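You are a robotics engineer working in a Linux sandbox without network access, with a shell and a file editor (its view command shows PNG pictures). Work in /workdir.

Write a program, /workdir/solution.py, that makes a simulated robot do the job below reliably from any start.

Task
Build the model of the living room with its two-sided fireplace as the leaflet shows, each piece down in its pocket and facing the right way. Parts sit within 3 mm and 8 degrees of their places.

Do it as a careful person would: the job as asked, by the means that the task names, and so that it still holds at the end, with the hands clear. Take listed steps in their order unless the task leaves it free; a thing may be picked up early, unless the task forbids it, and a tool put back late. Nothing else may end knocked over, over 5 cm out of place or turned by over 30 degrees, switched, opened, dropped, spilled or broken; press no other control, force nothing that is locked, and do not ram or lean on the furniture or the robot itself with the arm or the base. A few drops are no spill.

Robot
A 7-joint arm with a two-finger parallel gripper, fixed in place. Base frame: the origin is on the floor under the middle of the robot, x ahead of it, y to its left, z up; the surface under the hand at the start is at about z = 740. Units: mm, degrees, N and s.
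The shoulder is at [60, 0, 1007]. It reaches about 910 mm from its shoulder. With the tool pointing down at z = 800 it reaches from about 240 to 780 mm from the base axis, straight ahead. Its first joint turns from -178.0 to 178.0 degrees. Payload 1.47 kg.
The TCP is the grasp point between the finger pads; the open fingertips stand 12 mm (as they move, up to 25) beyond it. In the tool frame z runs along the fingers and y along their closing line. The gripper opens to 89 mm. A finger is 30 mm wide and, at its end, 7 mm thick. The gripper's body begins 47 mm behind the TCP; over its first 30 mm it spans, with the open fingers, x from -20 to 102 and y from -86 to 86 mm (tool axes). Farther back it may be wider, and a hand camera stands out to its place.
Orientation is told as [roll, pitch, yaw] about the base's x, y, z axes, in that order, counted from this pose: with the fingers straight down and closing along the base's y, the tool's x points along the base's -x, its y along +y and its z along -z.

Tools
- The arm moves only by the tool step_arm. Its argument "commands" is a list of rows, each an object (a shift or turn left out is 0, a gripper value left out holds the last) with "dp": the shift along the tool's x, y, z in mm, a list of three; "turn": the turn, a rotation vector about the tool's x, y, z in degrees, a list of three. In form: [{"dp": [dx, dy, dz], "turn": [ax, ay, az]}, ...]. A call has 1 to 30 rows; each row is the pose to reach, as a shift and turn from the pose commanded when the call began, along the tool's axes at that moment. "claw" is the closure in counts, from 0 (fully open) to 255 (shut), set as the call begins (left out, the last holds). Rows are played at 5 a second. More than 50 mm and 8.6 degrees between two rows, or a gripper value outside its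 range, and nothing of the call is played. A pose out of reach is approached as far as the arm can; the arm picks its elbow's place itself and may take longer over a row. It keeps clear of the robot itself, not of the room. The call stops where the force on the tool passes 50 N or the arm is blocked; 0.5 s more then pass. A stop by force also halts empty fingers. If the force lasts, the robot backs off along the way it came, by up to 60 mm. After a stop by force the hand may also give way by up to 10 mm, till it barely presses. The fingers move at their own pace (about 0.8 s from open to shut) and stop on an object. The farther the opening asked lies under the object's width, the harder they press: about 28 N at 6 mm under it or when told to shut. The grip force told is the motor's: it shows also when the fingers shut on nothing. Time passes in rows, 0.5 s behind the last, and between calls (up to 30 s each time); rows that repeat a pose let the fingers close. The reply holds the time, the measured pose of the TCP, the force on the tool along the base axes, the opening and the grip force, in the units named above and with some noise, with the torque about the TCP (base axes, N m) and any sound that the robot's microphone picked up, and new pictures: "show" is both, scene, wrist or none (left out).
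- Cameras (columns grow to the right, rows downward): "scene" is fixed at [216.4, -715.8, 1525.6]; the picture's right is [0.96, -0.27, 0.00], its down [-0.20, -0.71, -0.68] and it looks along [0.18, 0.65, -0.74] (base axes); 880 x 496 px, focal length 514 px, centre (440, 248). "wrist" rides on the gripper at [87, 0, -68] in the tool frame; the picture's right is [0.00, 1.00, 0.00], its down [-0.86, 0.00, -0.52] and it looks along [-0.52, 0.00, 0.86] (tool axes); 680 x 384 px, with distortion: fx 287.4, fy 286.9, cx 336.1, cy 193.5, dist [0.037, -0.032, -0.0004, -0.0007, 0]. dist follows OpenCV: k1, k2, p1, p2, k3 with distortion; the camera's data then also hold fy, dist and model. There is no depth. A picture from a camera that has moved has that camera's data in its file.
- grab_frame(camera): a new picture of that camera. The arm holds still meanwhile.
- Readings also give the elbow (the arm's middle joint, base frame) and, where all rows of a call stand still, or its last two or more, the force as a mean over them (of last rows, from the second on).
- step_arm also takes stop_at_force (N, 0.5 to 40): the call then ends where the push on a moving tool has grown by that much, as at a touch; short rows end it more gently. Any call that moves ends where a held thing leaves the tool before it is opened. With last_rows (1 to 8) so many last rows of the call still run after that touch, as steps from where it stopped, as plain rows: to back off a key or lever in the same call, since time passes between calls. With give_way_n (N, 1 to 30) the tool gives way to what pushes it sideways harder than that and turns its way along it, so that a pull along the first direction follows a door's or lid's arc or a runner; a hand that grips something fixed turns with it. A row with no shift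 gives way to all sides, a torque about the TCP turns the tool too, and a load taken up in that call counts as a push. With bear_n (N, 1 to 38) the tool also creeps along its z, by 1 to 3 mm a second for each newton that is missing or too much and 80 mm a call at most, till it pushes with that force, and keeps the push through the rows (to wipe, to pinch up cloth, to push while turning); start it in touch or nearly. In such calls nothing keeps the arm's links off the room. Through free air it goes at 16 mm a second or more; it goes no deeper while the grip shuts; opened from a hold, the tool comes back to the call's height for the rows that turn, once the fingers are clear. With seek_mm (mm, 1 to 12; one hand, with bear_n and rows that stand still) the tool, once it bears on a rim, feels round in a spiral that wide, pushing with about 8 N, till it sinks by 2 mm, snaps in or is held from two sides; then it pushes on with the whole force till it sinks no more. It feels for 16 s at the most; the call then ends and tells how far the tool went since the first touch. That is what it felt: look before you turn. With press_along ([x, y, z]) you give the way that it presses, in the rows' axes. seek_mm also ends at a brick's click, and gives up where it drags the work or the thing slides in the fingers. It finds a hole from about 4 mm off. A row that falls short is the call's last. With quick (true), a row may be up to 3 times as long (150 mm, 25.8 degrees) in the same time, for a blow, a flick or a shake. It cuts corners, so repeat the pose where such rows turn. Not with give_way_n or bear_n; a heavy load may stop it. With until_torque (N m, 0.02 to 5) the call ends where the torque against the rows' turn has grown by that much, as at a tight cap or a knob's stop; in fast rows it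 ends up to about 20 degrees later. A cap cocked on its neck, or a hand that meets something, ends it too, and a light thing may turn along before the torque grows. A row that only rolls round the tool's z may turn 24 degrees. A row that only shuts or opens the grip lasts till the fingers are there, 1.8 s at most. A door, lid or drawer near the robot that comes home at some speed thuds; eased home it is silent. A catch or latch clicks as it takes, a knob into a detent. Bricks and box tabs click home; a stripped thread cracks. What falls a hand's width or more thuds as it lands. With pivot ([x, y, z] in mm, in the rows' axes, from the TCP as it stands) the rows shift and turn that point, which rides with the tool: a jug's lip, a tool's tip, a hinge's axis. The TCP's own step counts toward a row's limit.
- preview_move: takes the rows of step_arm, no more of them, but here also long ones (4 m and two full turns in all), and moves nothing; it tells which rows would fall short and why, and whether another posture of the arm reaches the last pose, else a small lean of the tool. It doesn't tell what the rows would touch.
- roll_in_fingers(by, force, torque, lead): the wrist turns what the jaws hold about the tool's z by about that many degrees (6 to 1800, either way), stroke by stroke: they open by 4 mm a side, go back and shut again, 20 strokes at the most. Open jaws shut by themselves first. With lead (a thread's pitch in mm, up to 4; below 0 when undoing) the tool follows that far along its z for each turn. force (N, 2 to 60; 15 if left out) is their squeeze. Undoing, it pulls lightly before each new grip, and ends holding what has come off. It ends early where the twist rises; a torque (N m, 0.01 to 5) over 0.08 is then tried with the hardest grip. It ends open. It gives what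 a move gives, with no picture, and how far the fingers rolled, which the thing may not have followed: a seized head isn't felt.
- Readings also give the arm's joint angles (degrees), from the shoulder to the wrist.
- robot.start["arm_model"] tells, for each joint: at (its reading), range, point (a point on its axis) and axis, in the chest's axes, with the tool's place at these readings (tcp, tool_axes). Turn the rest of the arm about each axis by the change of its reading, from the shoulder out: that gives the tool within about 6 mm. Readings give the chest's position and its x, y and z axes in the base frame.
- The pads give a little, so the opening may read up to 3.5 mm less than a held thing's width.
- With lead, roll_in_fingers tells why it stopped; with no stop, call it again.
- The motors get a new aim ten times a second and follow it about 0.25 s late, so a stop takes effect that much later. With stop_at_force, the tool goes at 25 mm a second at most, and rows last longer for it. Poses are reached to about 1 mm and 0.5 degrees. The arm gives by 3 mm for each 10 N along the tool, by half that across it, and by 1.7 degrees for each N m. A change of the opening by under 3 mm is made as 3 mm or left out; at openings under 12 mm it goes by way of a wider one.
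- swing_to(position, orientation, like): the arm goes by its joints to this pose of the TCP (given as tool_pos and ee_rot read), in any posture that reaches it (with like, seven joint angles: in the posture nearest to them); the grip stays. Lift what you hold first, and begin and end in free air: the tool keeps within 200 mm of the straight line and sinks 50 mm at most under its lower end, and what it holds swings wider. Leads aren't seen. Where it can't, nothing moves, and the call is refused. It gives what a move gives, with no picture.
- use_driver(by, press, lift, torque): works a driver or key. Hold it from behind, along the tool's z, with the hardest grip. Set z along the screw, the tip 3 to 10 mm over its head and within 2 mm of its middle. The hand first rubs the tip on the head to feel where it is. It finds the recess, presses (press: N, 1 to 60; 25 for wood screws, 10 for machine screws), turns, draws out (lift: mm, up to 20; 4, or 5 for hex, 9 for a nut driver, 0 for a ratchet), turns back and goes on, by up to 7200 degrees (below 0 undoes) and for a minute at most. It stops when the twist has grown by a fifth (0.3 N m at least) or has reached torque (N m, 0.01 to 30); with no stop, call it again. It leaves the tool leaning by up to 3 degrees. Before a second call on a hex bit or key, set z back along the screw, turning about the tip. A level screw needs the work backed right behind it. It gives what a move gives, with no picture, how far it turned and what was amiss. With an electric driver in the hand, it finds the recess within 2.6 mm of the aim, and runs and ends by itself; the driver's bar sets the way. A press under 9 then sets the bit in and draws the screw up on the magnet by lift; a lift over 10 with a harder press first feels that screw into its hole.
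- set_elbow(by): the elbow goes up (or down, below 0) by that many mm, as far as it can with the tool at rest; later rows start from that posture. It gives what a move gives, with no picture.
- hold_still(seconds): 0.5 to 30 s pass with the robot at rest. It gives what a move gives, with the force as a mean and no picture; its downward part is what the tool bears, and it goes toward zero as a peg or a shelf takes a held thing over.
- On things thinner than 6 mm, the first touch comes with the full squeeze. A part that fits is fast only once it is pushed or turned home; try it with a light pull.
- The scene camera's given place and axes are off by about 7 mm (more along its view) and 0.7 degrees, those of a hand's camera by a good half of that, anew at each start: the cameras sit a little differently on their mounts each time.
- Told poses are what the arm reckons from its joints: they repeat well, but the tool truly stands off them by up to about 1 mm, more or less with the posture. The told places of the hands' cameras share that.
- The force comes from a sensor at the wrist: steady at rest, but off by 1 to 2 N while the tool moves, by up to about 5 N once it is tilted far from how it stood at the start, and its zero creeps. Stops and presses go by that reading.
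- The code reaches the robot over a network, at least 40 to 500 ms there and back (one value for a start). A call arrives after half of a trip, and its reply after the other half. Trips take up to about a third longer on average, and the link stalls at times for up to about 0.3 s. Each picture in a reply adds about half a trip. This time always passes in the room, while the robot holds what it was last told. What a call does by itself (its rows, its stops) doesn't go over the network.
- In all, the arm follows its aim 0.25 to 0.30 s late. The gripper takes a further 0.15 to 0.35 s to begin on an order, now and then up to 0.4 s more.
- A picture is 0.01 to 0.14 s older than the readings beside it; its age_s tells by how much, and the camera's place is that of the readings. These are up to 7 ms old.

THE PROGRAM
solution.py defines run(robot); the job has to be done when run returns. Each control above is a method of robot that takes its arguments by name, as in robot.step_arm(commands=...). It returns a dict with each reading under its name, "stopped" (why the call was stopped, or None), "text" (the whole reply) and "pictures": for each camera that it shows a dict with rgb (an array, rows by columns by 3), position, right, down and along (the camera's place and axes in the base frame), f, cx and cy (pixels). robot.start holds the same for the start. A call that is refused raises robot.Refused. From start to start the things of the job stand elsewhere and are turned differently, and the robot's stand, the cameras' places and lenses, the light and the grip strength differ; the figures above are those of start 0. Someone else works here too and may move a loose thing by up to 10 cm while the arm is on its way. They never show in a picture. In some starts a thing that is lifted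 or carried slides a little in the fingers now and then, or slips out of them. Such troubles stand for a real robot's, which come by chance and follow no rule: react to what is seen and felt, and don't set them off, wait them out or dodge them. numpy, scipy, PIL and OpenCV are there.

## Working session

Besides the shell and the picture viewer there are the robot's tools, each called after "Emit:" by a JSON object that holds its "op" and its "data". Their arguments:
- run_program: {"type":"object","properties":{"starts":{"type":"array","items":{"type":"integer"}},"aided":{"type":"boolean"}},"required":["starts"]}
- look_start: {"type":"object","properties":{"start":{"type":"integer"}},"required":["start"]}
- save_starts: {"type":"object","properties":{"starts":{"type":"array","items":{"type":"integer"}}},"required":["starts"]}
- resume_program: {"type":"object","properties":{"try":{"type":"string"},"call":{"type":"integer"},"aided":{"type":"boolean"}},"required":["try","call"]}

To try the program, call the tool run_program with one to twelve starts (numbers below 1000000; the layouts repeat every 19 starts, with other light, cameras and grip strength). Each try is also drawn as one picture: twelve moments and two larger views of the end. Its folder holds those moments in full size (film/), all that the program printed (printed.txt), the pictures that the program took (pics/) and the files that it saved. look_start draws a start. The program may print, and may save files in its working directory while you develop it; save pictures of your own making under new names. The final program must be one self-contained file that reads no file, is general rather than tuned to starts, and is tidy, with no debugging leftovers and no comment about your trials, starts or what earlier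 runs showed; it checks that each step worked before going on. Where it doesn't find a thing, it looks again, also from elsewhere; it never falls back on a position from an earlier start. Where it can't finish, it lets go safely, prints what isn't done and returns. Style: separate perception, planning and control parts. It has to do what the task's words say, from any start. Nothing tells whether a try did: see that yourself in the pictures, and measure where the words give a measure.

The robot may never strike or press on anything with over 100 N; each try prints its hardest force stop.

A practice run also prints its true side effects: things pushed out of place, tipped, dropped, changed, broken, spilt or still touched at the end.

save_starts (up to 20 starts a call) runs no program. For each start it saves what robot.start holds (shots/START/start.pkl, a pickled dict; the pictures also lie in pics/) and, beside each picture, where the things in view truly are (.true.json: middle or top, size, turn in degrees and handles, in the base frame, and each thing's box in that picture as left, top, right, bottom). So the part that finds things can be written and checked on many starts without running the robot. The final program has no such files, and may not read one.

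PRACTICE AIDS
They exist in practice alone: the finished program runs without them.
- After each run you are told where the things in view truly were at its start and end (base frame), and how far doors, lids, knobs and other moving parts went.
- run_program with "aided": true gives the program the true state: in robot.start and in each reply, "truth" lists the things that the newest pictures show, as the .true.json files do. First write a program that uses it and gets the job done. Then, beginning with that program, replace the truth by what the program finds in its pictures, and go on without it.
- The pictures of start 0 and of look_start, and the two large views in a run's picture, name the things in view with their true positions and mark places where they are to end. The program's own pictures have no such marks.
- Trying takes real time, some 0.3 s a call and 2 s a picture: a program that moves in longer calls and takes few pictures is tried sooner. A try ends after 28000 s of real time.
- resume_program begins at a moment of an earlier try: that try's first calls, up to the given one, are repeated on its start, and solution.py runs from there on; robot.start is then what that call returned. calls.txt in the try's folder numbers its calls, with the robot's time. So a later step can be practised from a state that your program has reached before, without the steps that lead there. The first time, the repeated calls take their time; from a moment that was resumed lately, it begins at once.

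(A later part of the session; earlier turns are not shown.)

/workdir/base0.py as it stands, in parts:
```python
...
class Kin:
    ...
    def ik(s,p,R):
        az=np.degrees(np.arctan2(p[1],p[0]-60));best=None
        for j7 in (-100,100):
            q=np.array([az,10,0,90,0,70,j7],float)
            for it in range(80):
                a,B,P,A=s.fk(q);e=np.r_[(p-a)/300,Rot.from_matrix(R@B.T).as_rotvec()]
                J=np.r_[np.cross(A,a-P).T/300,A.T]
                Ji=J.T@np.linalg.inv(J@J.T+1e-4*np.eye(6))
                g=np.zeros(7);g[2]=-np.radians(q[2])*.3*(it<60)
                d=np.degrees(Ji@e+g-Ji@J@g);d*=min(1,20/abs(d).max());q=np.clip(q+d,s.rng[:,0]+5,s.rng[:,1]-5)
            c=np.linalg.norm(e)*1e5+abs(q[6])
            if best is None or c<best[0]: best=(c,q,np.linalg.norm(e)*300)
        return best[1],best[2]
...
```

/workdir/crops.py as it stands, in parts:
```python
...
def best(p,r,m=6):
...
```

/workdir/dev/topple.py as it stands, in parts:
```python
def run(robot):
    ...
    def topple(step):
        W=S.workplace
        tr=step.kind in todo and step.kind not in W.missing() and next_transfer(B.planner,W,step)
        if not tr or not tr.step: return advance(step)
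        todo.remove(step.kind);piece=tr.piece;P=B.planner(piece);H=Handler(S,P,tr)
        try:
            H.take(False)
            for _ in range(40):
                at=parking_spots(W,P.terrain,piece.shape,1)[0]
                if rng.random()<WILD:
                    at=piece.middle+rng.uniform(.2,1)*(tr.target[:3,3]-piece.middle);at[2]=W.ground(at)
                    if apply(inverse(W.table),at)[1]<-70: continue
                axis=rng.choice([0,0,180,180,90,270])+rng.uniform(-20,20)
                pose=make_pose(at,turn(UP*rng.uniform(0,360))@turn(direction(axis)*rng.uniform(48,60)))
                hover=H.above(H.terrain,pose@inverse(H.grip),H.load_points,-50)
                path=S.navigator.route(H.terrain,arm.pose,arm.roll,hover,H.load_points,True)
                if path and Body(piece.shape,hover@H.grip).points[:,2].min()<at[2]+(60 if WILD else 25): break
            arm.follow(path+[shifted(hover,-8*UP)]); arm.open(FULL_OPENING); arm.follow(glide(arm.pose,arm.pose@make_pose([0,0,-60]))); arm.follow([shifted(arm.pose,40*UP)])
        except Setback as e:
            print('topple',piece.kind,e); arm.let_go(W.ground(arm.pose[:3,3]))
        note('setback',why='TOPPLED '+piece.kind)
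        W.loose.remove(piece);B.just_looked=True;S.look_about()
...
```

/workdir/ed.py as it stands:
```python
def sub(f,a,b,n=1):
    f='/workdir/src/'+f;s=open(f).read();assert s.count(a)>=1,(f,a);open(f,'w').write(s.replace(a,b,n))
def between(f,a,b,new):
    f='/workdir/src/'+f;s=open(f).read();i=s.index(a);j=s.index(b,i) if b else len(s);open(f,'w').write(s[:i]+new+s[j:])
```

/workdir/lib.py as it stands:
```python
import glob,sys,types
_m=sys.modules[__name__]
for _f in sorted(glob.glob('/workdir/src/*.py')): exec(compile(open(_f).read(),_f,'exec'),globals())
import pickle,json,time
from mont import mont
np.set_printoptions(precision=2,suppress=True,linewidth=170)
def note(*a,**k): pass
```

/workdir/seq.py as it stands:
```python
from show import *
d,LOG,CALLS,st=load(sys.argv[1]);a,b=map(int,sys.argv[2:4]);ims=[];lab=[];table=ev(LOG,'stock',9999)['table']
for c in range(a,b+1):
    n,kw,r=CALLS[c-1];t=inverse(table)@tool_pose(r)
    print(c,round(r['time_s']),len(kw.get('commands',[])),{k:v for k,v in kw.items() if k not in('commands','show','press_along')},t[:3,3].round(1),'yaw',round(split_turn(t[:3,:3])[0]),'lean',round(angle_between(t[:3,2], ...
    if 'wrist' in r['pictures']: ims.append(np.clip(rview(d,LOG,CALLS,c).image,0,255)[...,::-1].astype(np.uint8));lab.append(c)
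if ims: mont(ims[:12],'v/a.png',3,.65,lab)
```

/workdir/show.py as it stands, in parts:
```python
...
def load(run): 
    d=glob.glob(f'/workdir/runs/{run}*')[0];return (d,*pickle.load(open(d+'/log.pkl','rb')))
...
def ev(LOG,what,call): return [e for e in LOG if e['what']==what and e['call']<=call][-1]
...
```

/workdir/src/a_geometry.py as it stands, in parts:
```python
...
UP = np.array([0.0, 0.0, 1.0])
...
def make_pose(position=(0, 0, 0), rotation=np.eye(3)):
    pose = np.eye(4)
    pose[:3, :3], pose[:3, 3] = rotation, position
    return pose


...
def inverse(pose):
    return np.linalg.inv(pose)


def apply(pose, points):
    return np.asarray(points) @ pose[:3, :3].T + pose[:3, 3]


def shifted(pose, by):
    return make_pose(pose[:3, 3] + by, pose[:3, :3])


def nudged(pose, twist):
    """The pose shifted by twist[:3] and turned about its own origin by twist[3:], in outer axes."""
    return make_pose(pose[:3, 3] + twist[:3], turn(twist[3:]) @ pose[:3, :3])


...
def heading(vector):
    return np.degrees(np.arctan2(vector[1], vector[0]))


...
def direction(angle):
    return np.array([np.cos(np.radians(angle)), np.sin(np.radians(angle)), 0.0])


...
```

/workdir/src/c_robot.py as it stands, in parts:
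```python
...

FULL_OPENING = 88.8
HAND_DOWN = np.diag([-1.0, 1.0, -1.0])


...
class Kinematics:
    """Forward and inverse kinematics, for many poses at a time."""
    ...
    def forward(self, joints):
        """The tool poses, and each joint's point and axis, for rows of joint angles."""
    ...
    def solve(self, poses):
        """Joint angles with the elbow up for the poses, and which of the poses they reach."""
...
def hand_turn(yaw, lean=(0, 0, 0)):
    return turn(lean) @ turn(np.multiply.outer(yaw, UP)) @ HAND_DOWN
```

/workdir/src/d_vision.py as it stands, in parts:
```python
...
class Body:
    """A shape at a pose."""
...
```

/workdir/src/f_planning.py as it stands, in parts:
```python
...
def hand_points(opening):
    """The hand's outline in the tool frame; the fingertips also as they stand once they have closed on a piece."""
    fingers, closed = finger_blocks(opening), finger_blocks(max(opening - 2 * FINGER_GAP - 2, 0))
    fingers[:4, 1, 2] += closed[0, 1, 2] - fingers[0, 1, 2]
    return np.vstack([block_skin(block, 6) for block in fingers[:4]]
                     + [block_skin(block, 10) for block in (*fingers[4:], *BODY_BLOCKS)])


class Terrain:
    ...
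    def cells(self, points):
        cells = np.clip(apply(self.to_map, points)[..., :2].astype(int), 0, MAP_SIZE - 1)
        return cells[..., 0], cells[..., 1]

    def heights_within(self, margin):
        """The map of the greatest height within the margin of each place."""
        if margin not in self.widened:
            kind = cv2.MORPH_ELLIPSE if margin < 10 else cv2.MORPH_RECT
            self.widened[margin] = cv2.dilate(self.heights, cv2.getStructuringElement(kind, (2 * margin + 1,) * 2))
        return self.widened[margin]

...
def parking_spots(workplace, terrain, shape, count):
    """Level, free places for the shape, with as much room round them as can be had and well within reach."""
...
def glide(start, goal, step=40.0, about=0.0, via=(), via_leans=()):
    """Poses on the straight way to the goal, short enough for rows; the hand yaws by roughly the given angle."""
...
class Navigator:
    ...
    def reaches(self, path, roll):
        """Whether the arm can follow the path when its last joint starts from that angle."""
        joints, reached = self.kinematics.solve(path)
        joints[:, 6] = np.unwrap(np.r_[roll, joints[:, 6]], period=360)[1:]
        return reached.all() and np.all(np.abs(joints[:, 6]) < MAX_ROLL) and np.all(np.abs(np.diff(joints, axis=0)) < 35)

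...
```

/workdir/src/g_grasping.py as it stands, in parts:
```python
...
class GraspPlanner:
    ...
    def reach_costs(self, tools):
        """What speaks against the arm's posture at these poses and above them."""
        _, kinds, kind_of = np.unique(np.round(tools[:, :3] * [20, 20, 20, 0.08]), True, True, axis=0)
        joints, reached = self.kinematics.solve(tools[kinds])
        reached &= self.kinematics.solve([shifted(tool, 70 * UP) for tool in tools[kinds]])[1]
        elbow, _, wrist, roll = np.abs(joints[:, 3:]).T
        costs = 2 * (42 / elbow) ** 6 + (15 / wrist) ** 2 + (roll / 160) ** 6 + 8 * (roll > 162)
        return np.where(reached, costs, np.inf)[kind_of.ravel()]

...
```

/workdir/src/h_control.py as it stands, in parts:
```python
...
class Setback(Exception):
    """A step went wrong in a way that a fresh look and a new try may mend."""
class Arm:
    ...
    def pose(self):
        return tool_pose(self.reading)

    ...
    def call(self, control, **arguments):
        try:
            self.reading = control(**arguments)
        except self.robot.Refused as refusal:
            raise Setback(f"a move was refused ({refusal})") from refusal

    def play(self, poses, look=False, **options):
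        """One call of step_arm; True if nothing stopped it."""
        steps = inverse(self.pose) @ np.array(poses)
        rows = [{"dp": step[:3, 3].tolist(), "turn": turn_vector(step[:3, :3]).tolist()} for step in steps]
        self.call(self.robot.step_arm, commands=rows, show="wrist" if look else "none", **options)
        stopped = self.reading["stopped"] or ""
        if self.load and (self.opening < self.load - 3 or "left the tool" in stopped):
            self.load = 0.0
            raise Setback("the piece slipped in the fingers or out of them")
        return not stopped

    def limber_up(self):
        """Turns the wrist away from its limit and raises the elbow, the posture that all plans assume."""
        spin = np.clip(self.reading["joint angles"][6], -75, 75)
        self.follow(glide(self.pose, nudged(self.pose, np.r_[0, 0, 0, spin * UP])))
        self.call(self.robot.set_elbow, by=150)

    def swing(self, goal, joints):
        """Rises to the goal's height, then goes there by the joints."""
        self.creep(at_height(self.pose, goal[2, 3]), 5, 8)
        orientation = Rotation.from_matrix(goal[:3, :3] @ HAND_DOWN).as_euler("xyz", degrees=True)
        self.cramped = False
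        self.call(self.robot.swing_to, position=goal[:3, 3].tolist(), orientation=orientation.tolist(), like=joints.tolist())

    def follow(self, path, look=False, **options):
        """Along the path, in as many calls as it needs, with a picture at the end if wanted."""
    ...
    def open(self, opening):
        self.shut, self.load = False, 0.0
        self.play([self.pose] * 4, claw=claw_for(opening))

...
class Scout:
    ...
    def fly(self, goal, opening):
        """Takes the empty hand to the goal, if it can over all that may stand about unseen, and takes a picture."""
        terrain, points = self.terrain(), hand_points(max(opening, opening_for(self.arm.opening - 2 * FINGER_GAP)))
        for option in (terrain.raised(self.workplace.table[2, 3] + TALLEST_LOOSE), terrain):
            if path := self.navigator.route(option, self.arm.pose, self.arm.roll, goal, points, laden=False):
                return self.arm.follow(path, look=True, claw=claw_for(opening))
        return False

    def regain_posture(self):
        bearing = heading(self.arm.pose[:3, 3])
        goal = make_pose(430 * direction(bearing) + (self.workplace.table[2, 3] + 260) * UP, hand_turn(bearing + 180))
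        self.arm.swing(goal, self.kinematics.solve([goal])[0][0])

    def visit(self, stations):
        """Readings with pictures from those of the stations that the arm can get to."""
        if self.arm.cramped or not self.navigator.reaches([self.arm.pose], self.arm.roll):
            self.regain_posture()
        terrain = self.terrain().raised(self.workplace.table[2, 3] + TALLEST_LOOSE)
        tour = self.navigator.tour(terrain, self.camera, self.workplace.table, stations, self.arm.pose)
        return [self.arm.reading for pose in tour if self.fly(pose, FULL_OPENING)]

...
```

View /workdir/v/a.png

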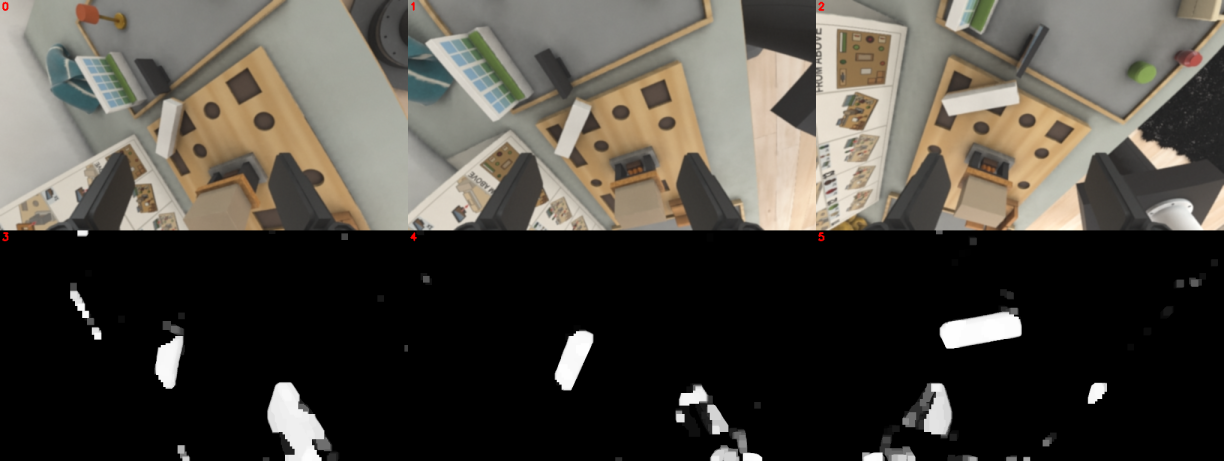

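```bash
cd /workdir && export OMP_NUM_THREADS=1 OPENBLAS_NUM_THREADS=1; python3 seq.py 020_start7 290 295 | cut -c1-200;  cp v/a.png v/b.png; python3 seq.py 020_start7 379 392 | cut -c1-200; python3 - <<'E'
from show import *
d,LOG,CALLS,st=load('020_start7');K=Kinematics(st);table=ev(LOG,'stock',9999)['table']
for c in list(range(384,393)):
    j=np.array([CALLS[c-1][2]['joint angles']]);T,P,A=K.forward(j);print(c,j[0],apply(inverse(table),P[0,3:]).round().tolist())
E
```

```text
290 1008 15 {'stop_at_force': 6} [138.2  41.2 108.2] yaw -90 lean 0 w 47.9 F [0.2, -0.2, 0.1]  []
291 1014 23 {'claw': 123} [-394.8  -53.5  102.4] yaw -85 lean 0 w 45.1 F [0.4, -0.3, 0.3]  []
292 1015 2 {} [-396.3  -52.   103.8] yaw -85 lean 0 w 45.1 F [0.2, -0.1, 0.6]  []
293 1018 15 {'stop_at_force': 4} [-396.1  -51.7   79.6] yaw -85 lean 0 w 45.1 F [0.3, -0.1, 0.7] stopped in row 7: the force on the tool changed by as much as was asked; the commanded pose now lies on
294 1019 3 {} [-396.   -51.8   79.5] yaw -85 lean 0 w 45.1 F [0.4, -0.3, 0.4]  []
295 1023 14 {'stop_at_force': 8} [-395.6  -51.5  140.1] yaw -85 lean 0 w 45.1 F [0.3, 0.0, 0.1]  []
379 1332 13 {'stop_at_force': 6} [132.4 -19.6 108.3] yaw -72 lean 0 w 50.0 F [0.2, 0.0, -0.1]  []
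380 1336 14 {'claw': 169} [ 340.7 -125.   101.8] yaw -89 lean 0 w 30.1 F [0.3, -0.3, 0.3]  []
381 1340 15 {'stop_at_force': 4} [ 340.9 -125.6   46.1] yaw -90 lean 0 w 30.1 F [0.2, -0.1, 0.1]  []
382 1342 5 {'stop_at_force': 3} [ 341.3 -125.8   41.8] yaw -90 lean 0 w 30.1 F [0.1, -0.3, -0.1]  []
383 1345 4 {'claw': 255} [ 341.4 -125.7   41.9] yaw -89 lean 0 w 20.6 F [0.4, -0.3, 0.3]  []
384 1347 6 {'stop_at_force': 8} [ 341.4 -125.1   53.7] yaw -89 lean 0 w 20.6 F [0.3, -0.2, 0.0]  []
385 1367 30 {} [-64.5 -23.  149.9] yaw -88 lean 36 w 20.6 F [0.1, -0.3, 0.0]  []
386 1371 16 {} [-287.   -35.5   56.9] yaw -87 lean 52 w 20.6 F [0.3, -0.4, 0.1]  []
387 1374 4 {'claw': 0} [-286.8  -35.6   57.4] yaw -87 lean 52 w 88.9 F [0.3, 0.0, 0.1]  []
388 1375 3 {} [-238.3  -25.2   86. ] yaw -88 lean 51 w 88.9 F [0.3, -0.1, 0.1]  []
389 1377 2 {} [-238.4  -24.9  126.3] yaw -88 lean 51 w 88.9 F [0.2, -0.2, 0.0]  []
390 1383 28 {'stop_at_force': 8} [-238.2  -24.8  259.7] yaw -88 lean 51 w 88.9 F [0.1, -0.3, 0.1]  []
391 1387 0 {'position': [91.79517408771436, 420.0876646775125, 1000.1825776040977], 'orientation': [0.0, 0.0, -102.32620031108088], 'like': [85.66732851815871, -10.385203178709588, 0.0, 122.6130313540
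392 1394 25 {'claw': 0} [-200.6  -68.6  185. ] yaw 147 lean 4 w 88.9 F [0.2, -0.2, 0.3]  []
384 [-62.7  57.3  81.  126.1 -66.5  64.9   3.6] [[301.0, -528.0, 418.0], [348.0, -201.0, 301.0], [348.0, -201.0, 301.0], [342.0, -125.0, 203.0]]
385 [-22.7  66.5  89.3 120.2 -35.1  63.2  30.2] [[294.0, -349.0, 383.0], [110.0, -53.0, 337.0], [110.0, -53.0, 337.0], [19.0, -2.0, 272.0]]
386 [  7.1  80.7  72.7 116.8 -40.1  33.8  35.1] [[217.0, -229.0, 299.0], [-63.0, -52.0, 185.0], [-63.0, -52.0, 185.0], [-172.0, -7.0, 150.0]]
387 [  6.9  81.4  73.1 116.8 -41.3  34.3  35.9] [[218.0, -230.0, 296.0], [-63.0, -52.0, 185.0], [-63.0, -52.0, 185.0], [-173.0, -8.0, 150.0]]
388 [ -0.8  79.3  77.2 118.2 -37.4  41.2  33.3] [[247.0, -255.0, 310.0], [-17.0, -43.0, 219.0], [-17.0, -43.0, 219.0], [-125.0, 3.0, 180.0]]
389 [ -2.1  77.6  82.  118.4 -36.   44.3  36. ] [[250.0, -260.0, 323.0], [-16.0, -41.0, 256.0], [-16.0, -41.0, 256.0], [-125.0, 3.0, 220.0]]
390 [ -3.9  70.2  96.3 113.6 -27.   54.7  41.7] [[245.0, -274.0, 371.0], [-12.0, -36.0, 385.0], [-12.0, -36.0, 385.0], [-125.0, 4.0, 354.0]]
391 [ 86.7 -10.5  -1.  122.7  -0.2  67.7   8.1] [[52.0, -475.0, 565.0], [-144.0, -189.0, 507.0], [-144.0, -189.0, 507.0], [-187.0, -126.0, 410.0]]
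392 [ 76.7   3.    8.1 120.9  -5.4  55.  159.8] [[15.0, -416.0, 557.0], [-167.0, -144.0, 430.0], [-167.0, -144.0, 430.0], [-208.0, -77.0, 335.0]]
```

View /workdir/v/b.png

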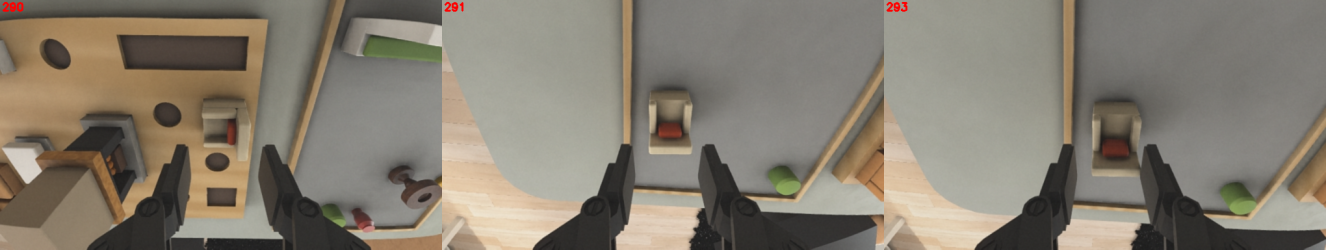

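```bash
cd /workdir && export OMP_NUM_THREADS=1 OPENBLAS_NUM_THREADS=1; cat > t2.py <<'E'
from ed import *
sub('h_control.py','''        stopped = self.reading["stopped"] or ""
''','''        stopped = self.reading["stopped"] or ""
        self.cramped |= "blocked" in stopped
''')
between('h_control.py','    def limber_up(self):','    def swing(','''    def raise_elbow(self):
        self.call(self.robot.set_elbow, by=250)

    def limber_up(self):
        """Turns the wrist away from its limit and raises the elbow."""
        self.follow(glide(self.pose, nudged(self.pose, np.r_[0, 0, 0, np.clip(self.roll, -75, 75) * UP])))
        self.raise_elbow()

''')
sub('h_control.py','''        terrain, points = self.terrain(), hand_points(max(''','''        self.mind_posture()
        terrain, points = self.terrain(), hand_points(max(''')
between('h_control.py','    def regain_posture(self):','        terrain = self.terrain().raised','''    def mind_posture(self):
        """Brings the arm back to the posture that all plans assume, if it has strayed from it."""
        arm, bearing = self.arm, np.clip(heading(self.arm.pose[:3, 3]), -60, 60)
        if arm.cramped or not self.navigator.reaches([arm.pose], arm.roll):
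            goal = make_pose(430 * direction(bearing) + (self.workplace.table[2, 3] + 260) * UP, hand_turn(bearing + 180))
            arm.swing(goal, self.kinematics.solve([goal])[0][0])
        elif abs(arm.reading["joint angles"][1]) > abs(self.kinematics.solve([arm.pose])[0][0, 1]) + 25:
            arm.raise_elbow()

    def visit(self, stations):
        """Readings with pictures from those of the stations that the arm can get to."""
''')
sub('g_grasping.py','''        elbow, _, wrist, roll''','''        wrists = self.kinematics.forward(joints)[1][:, 5]
        reached &= wrists[:, 2] > self.terrain.heights_within(WRIST_RADIUS)[self.terrain.cells(wrists)] + WRIST_RADIUS
        elbow, _, wrist, roll''')
sub('c_robot.py','FULL_OPENING = 88.8\n','FULL_OPENING = 88.8\nWRIST_RADIUS = 70\n')
s=open('dev/topple.py').read()
s=s.replace("rng.uniform(48,60)","rng.uniform(58,75)").replace("for _ in range(40):","best=None\n            for _ in range(25):")
s=s.replace("at=parking_spots(W,P.terrain,piece.shape,1)[0]","at=rng.choice(parking_spots(W,P.terrain,piece.shape,3))")
s=s.replace("                if path and Body(piece.shape,hover@H.grip).points[:,2].min()<at[2]+(60 if WILD else 25): break\n","                h=Body(piece.shape,hover@H.grip).points[:,2].min()-at[2]\n                if path and np.isfinite(P.reach_costs(hover[None])[0]) and (not best or h<best[0]): best=h,path,hover\n                if best and best[0]<45: break\n            if not best: raise Setback('no way')\n            h,path,hover=best\n")
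s=s.replace("arm.open(FULL_OPENING); arm.follow(glide(arm.pose,arm.pose@make_pose([0,0,-60]))); arm.follow([shifted(arm.pose,40*UP)])","arm.open(min(H.opening+14,88)); arm.follow(glide(arm.pose,shifted(arm.pose@make_pose([0,0,-20]),60*UP)))")
open('dev/topple.py','w').write(s)
E
python3 t2.py; (timeout 560 python3 scat.py 016_start0 > o1/r1.txt 2>&1; python3 det.py 3 17 >> o1/r1.txt 2>&1 ) & timeout 560 python3 scat.py 016_start5 016_start9 > o1/r2.txt 2>&1; wait; cat o1/r1.txt o1/r2.txt | grep -v "U -"
```

```text
== 016_start0
  U TAKEN mantel 0.72>0.68 s0.84 d1 tilt 0/0  14s
  T TAKEN chimney 0.89>0.89 s0.91 d1 tilt 69/69  46s
  T TAKEN ottoman 0.79>0.79 s0.85 d1 tilt 88/90  48s
  T TAKEN armchair 0.74>0.74 s0.87 d1 tilt 148/148  48s
  T TAKEN lamp 0.73>0.73 s0.83 d999 tilt 67/0  49s
  T TAKEN coffee table 0.62>0.62 s0.88 d1 tilt 92/92  49s
  T TAKEN television 0.62>0.62 s0.81 d1 tilt 95/96  50s
  T TAKEN ottoman 0.71>0.71 s0.84 d1 tilt 88/90  70s
  T TAKEN pedestal 0.70>0.63 s0.73 d0 tilt 180/180  70s
  T TAKEN seat 0.70>0.69 s0.77 d0 tilt 90/90  71s
  T TAKEN fire 0.65>0.65 s0.78 d1 tilt 88/90  71s
  T TAKEN vase 0.65>0.65 s0.76 d999 tilt 68/0  74s
  T TAKEN plant 0.58>0.62 s0.76 d999 tilt 86/0  74s
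missing []
MB 659
3 missing [] 42 s; best rejected (np.float64(0.64), 'vase')
   window U 0.65 0.62 s0.75 tilt 0.0 
   television U 0.62 0.66 s0.76 tilt 5.2 
   firebox U 0.61 0.57 s0.62 tilt 0.0 
   vase T 0.69 0.69 s0.81 tilt 88.2 [-0.2  0.2  1.9  3.3  4.  -0. ]
17 missing [] 34 s; best rejected (np.float64(0.75), 'vase')
   window U 0.69 0.69 s0.84 tilt 0.0 
   firebox U 0.52 0.52 s0.57 tilt 5.4 
   vase T 0.76 0.76 s0.84 tilt 88.0 [-0.1  0.2  1.9  5.  -0.1  0.4]
MB 624
== 016_start5
  U TAKEN plant 0.69>0.69 s0.85 d999 tilt 0/0  8s
  U TAKEN coffee table 0.85>0.84 s0.90 d0 tilt 13/13  14s
  U TAKEN mantel 0.64>0.63 s0.70 d1 tilt 0/0  25s
  T TAKEN chimney 0.73>0.73 s0.87 d1 tilt 90/90  47s
  T TAKEN ottoman 0.69>0.69 s0.90 d1 tilt 90/90  49s
  T TAKEN lamp 0.59>0.58 s0.73 d999 tilt 78/0  49s
  T TAKEN seat 0.51>0.69 s0.77 d1 tilt 90/90  50s
  T TAKEN television 0.44>0.44 s0.63 d1 tilt 46/46  51s
  T TAKEN ottoman 0.71>0.68 s0.83 d2 tilt 180/180  68s
  T TAKEN armchair 0.70>0.69 s0.82 d1 tilt 90/90  69s
  T TAKEN vase 0.61>0.61 s0.74 d999 tilt 78/0  71s
  T TAKEN fire 0.63>0.64 s0.73 d1 tilt 90/90  80s
  T TAKEN pedestal 0.56>0.56 s0.64 d1 tilt 78/79  83s
missing []
== 016_start9
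  U TAKEN ottoman 0.81>0.81 s0.90 d1 tilt 0/0  5s
  U TAKEN seat 0.73>0.71 s0.79 d1 tilt 0/0  6s
  U TAKEN mantel 0.64>0.64 s0.82 d0 tilt 15/166  6s
  U TAKEN lamp 0.73>0.73 s0.87 d999 tilt 0/0  10s
  T TAKEN television 0.52>0.52 s0.72 d1 tilt 111/111  31s
  T - coffee table 0.24>0.41 s0.49 d838 tilt 179/180  32s
  T - fire 0.35>0.35 s0.49 d999 tilt 166/0  42s
  T TAKEN ottoman 0.81>0.82 s0.88 d0 tilt 89/90  55s
  T TAKEN armchair 0.71>0.71 s0.85 d0 tilt 111/111  55s
  T TAKEN plant 0.63>0.62 s0.78 d999 tilt 91/0  56s
  T TAKEN pedestal 0.58>0.58 s0.66 d1 tilt 81/82  56s
  T - coffee table 0.28>0.50 s0.60 d738 tilt 0/180  64s
  T - fire 0.60>0.60 s0.77 d999 tilt 164/0  72s
  T - fire 0.25>0.31 s0.42 d999 tilt 144/0  72s
missing [('fire', [[-900.0, -260.0, -725.0]]), ('chimney', [[-327.0, -433.0, -724.0]]), ('coffee table', [[175.0, -26.0, -728.0]]), ('vase', [])]
MB 660
```

```bash
cd /workdir && ls && wc -l src/*.py && ls runs keep dev
```

```text
base0.py
brief.py
build.py
cal.pkl
closeup.py
cols.py
crops.py
d1.pkl
d2.pkl
data.py
det.py
dev
dimfit.py
ed.py
geo.py
he0.pkl
held_test.py
items.pkl
joints.py
keep
lathefit.py
lib.py
mont.py
o1
ott.py
pics
plan_test.py
platefit.py
plates.pkl
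rests.py
runs
s36.py
scat.py
seq.py
shots
show.py
solution.py
src
src_v1
src_v2
start0
stock.py
t.py
t2.py
topmap.py
v
ways.py
   365 src/a_geometry.py
   106 src/b_kit.py
    98 src/c_robot.py
   303 src/d_vision.py
   445 src/e_finding.py
   193 src/f_planning.py
   231 src/g_grasping.py
   490 src/h_control.py
  2231 total
dev:
capture.py
cfg.py
contact.py
esc.py
log.py
quant.py
rolltest.py
scatter.py
survey.py
topple.py

keep:
018_start2
018_start22
018_start36
018_start8
020_start0
020_start4
020_start5
020_start7

runs:
002_start1
003_start0
004_start0
005_start0
006_start0
007_start3
007_start4
008_start0
008_start1
008_start10
008_start11
008_start12
008_start13
008_start2
008_start5
008_start6
008_start7
008_start8
008_start9
009_start14
009_start15
009_start16
009_start17
009_start18
010_start0
011_start0
012_start0
013_start0
014_start2
014_start4
014_start5
014_start6
014_start7
014_start8
015_start2
015_start3
015_start6
015_start8
016_start0
016_start5
016_start9
017_start19
018_start2
018_start22
018_start36
018_start8
019_start36
020_start0
020_start4
020_start5
020_start7
021_start5
```

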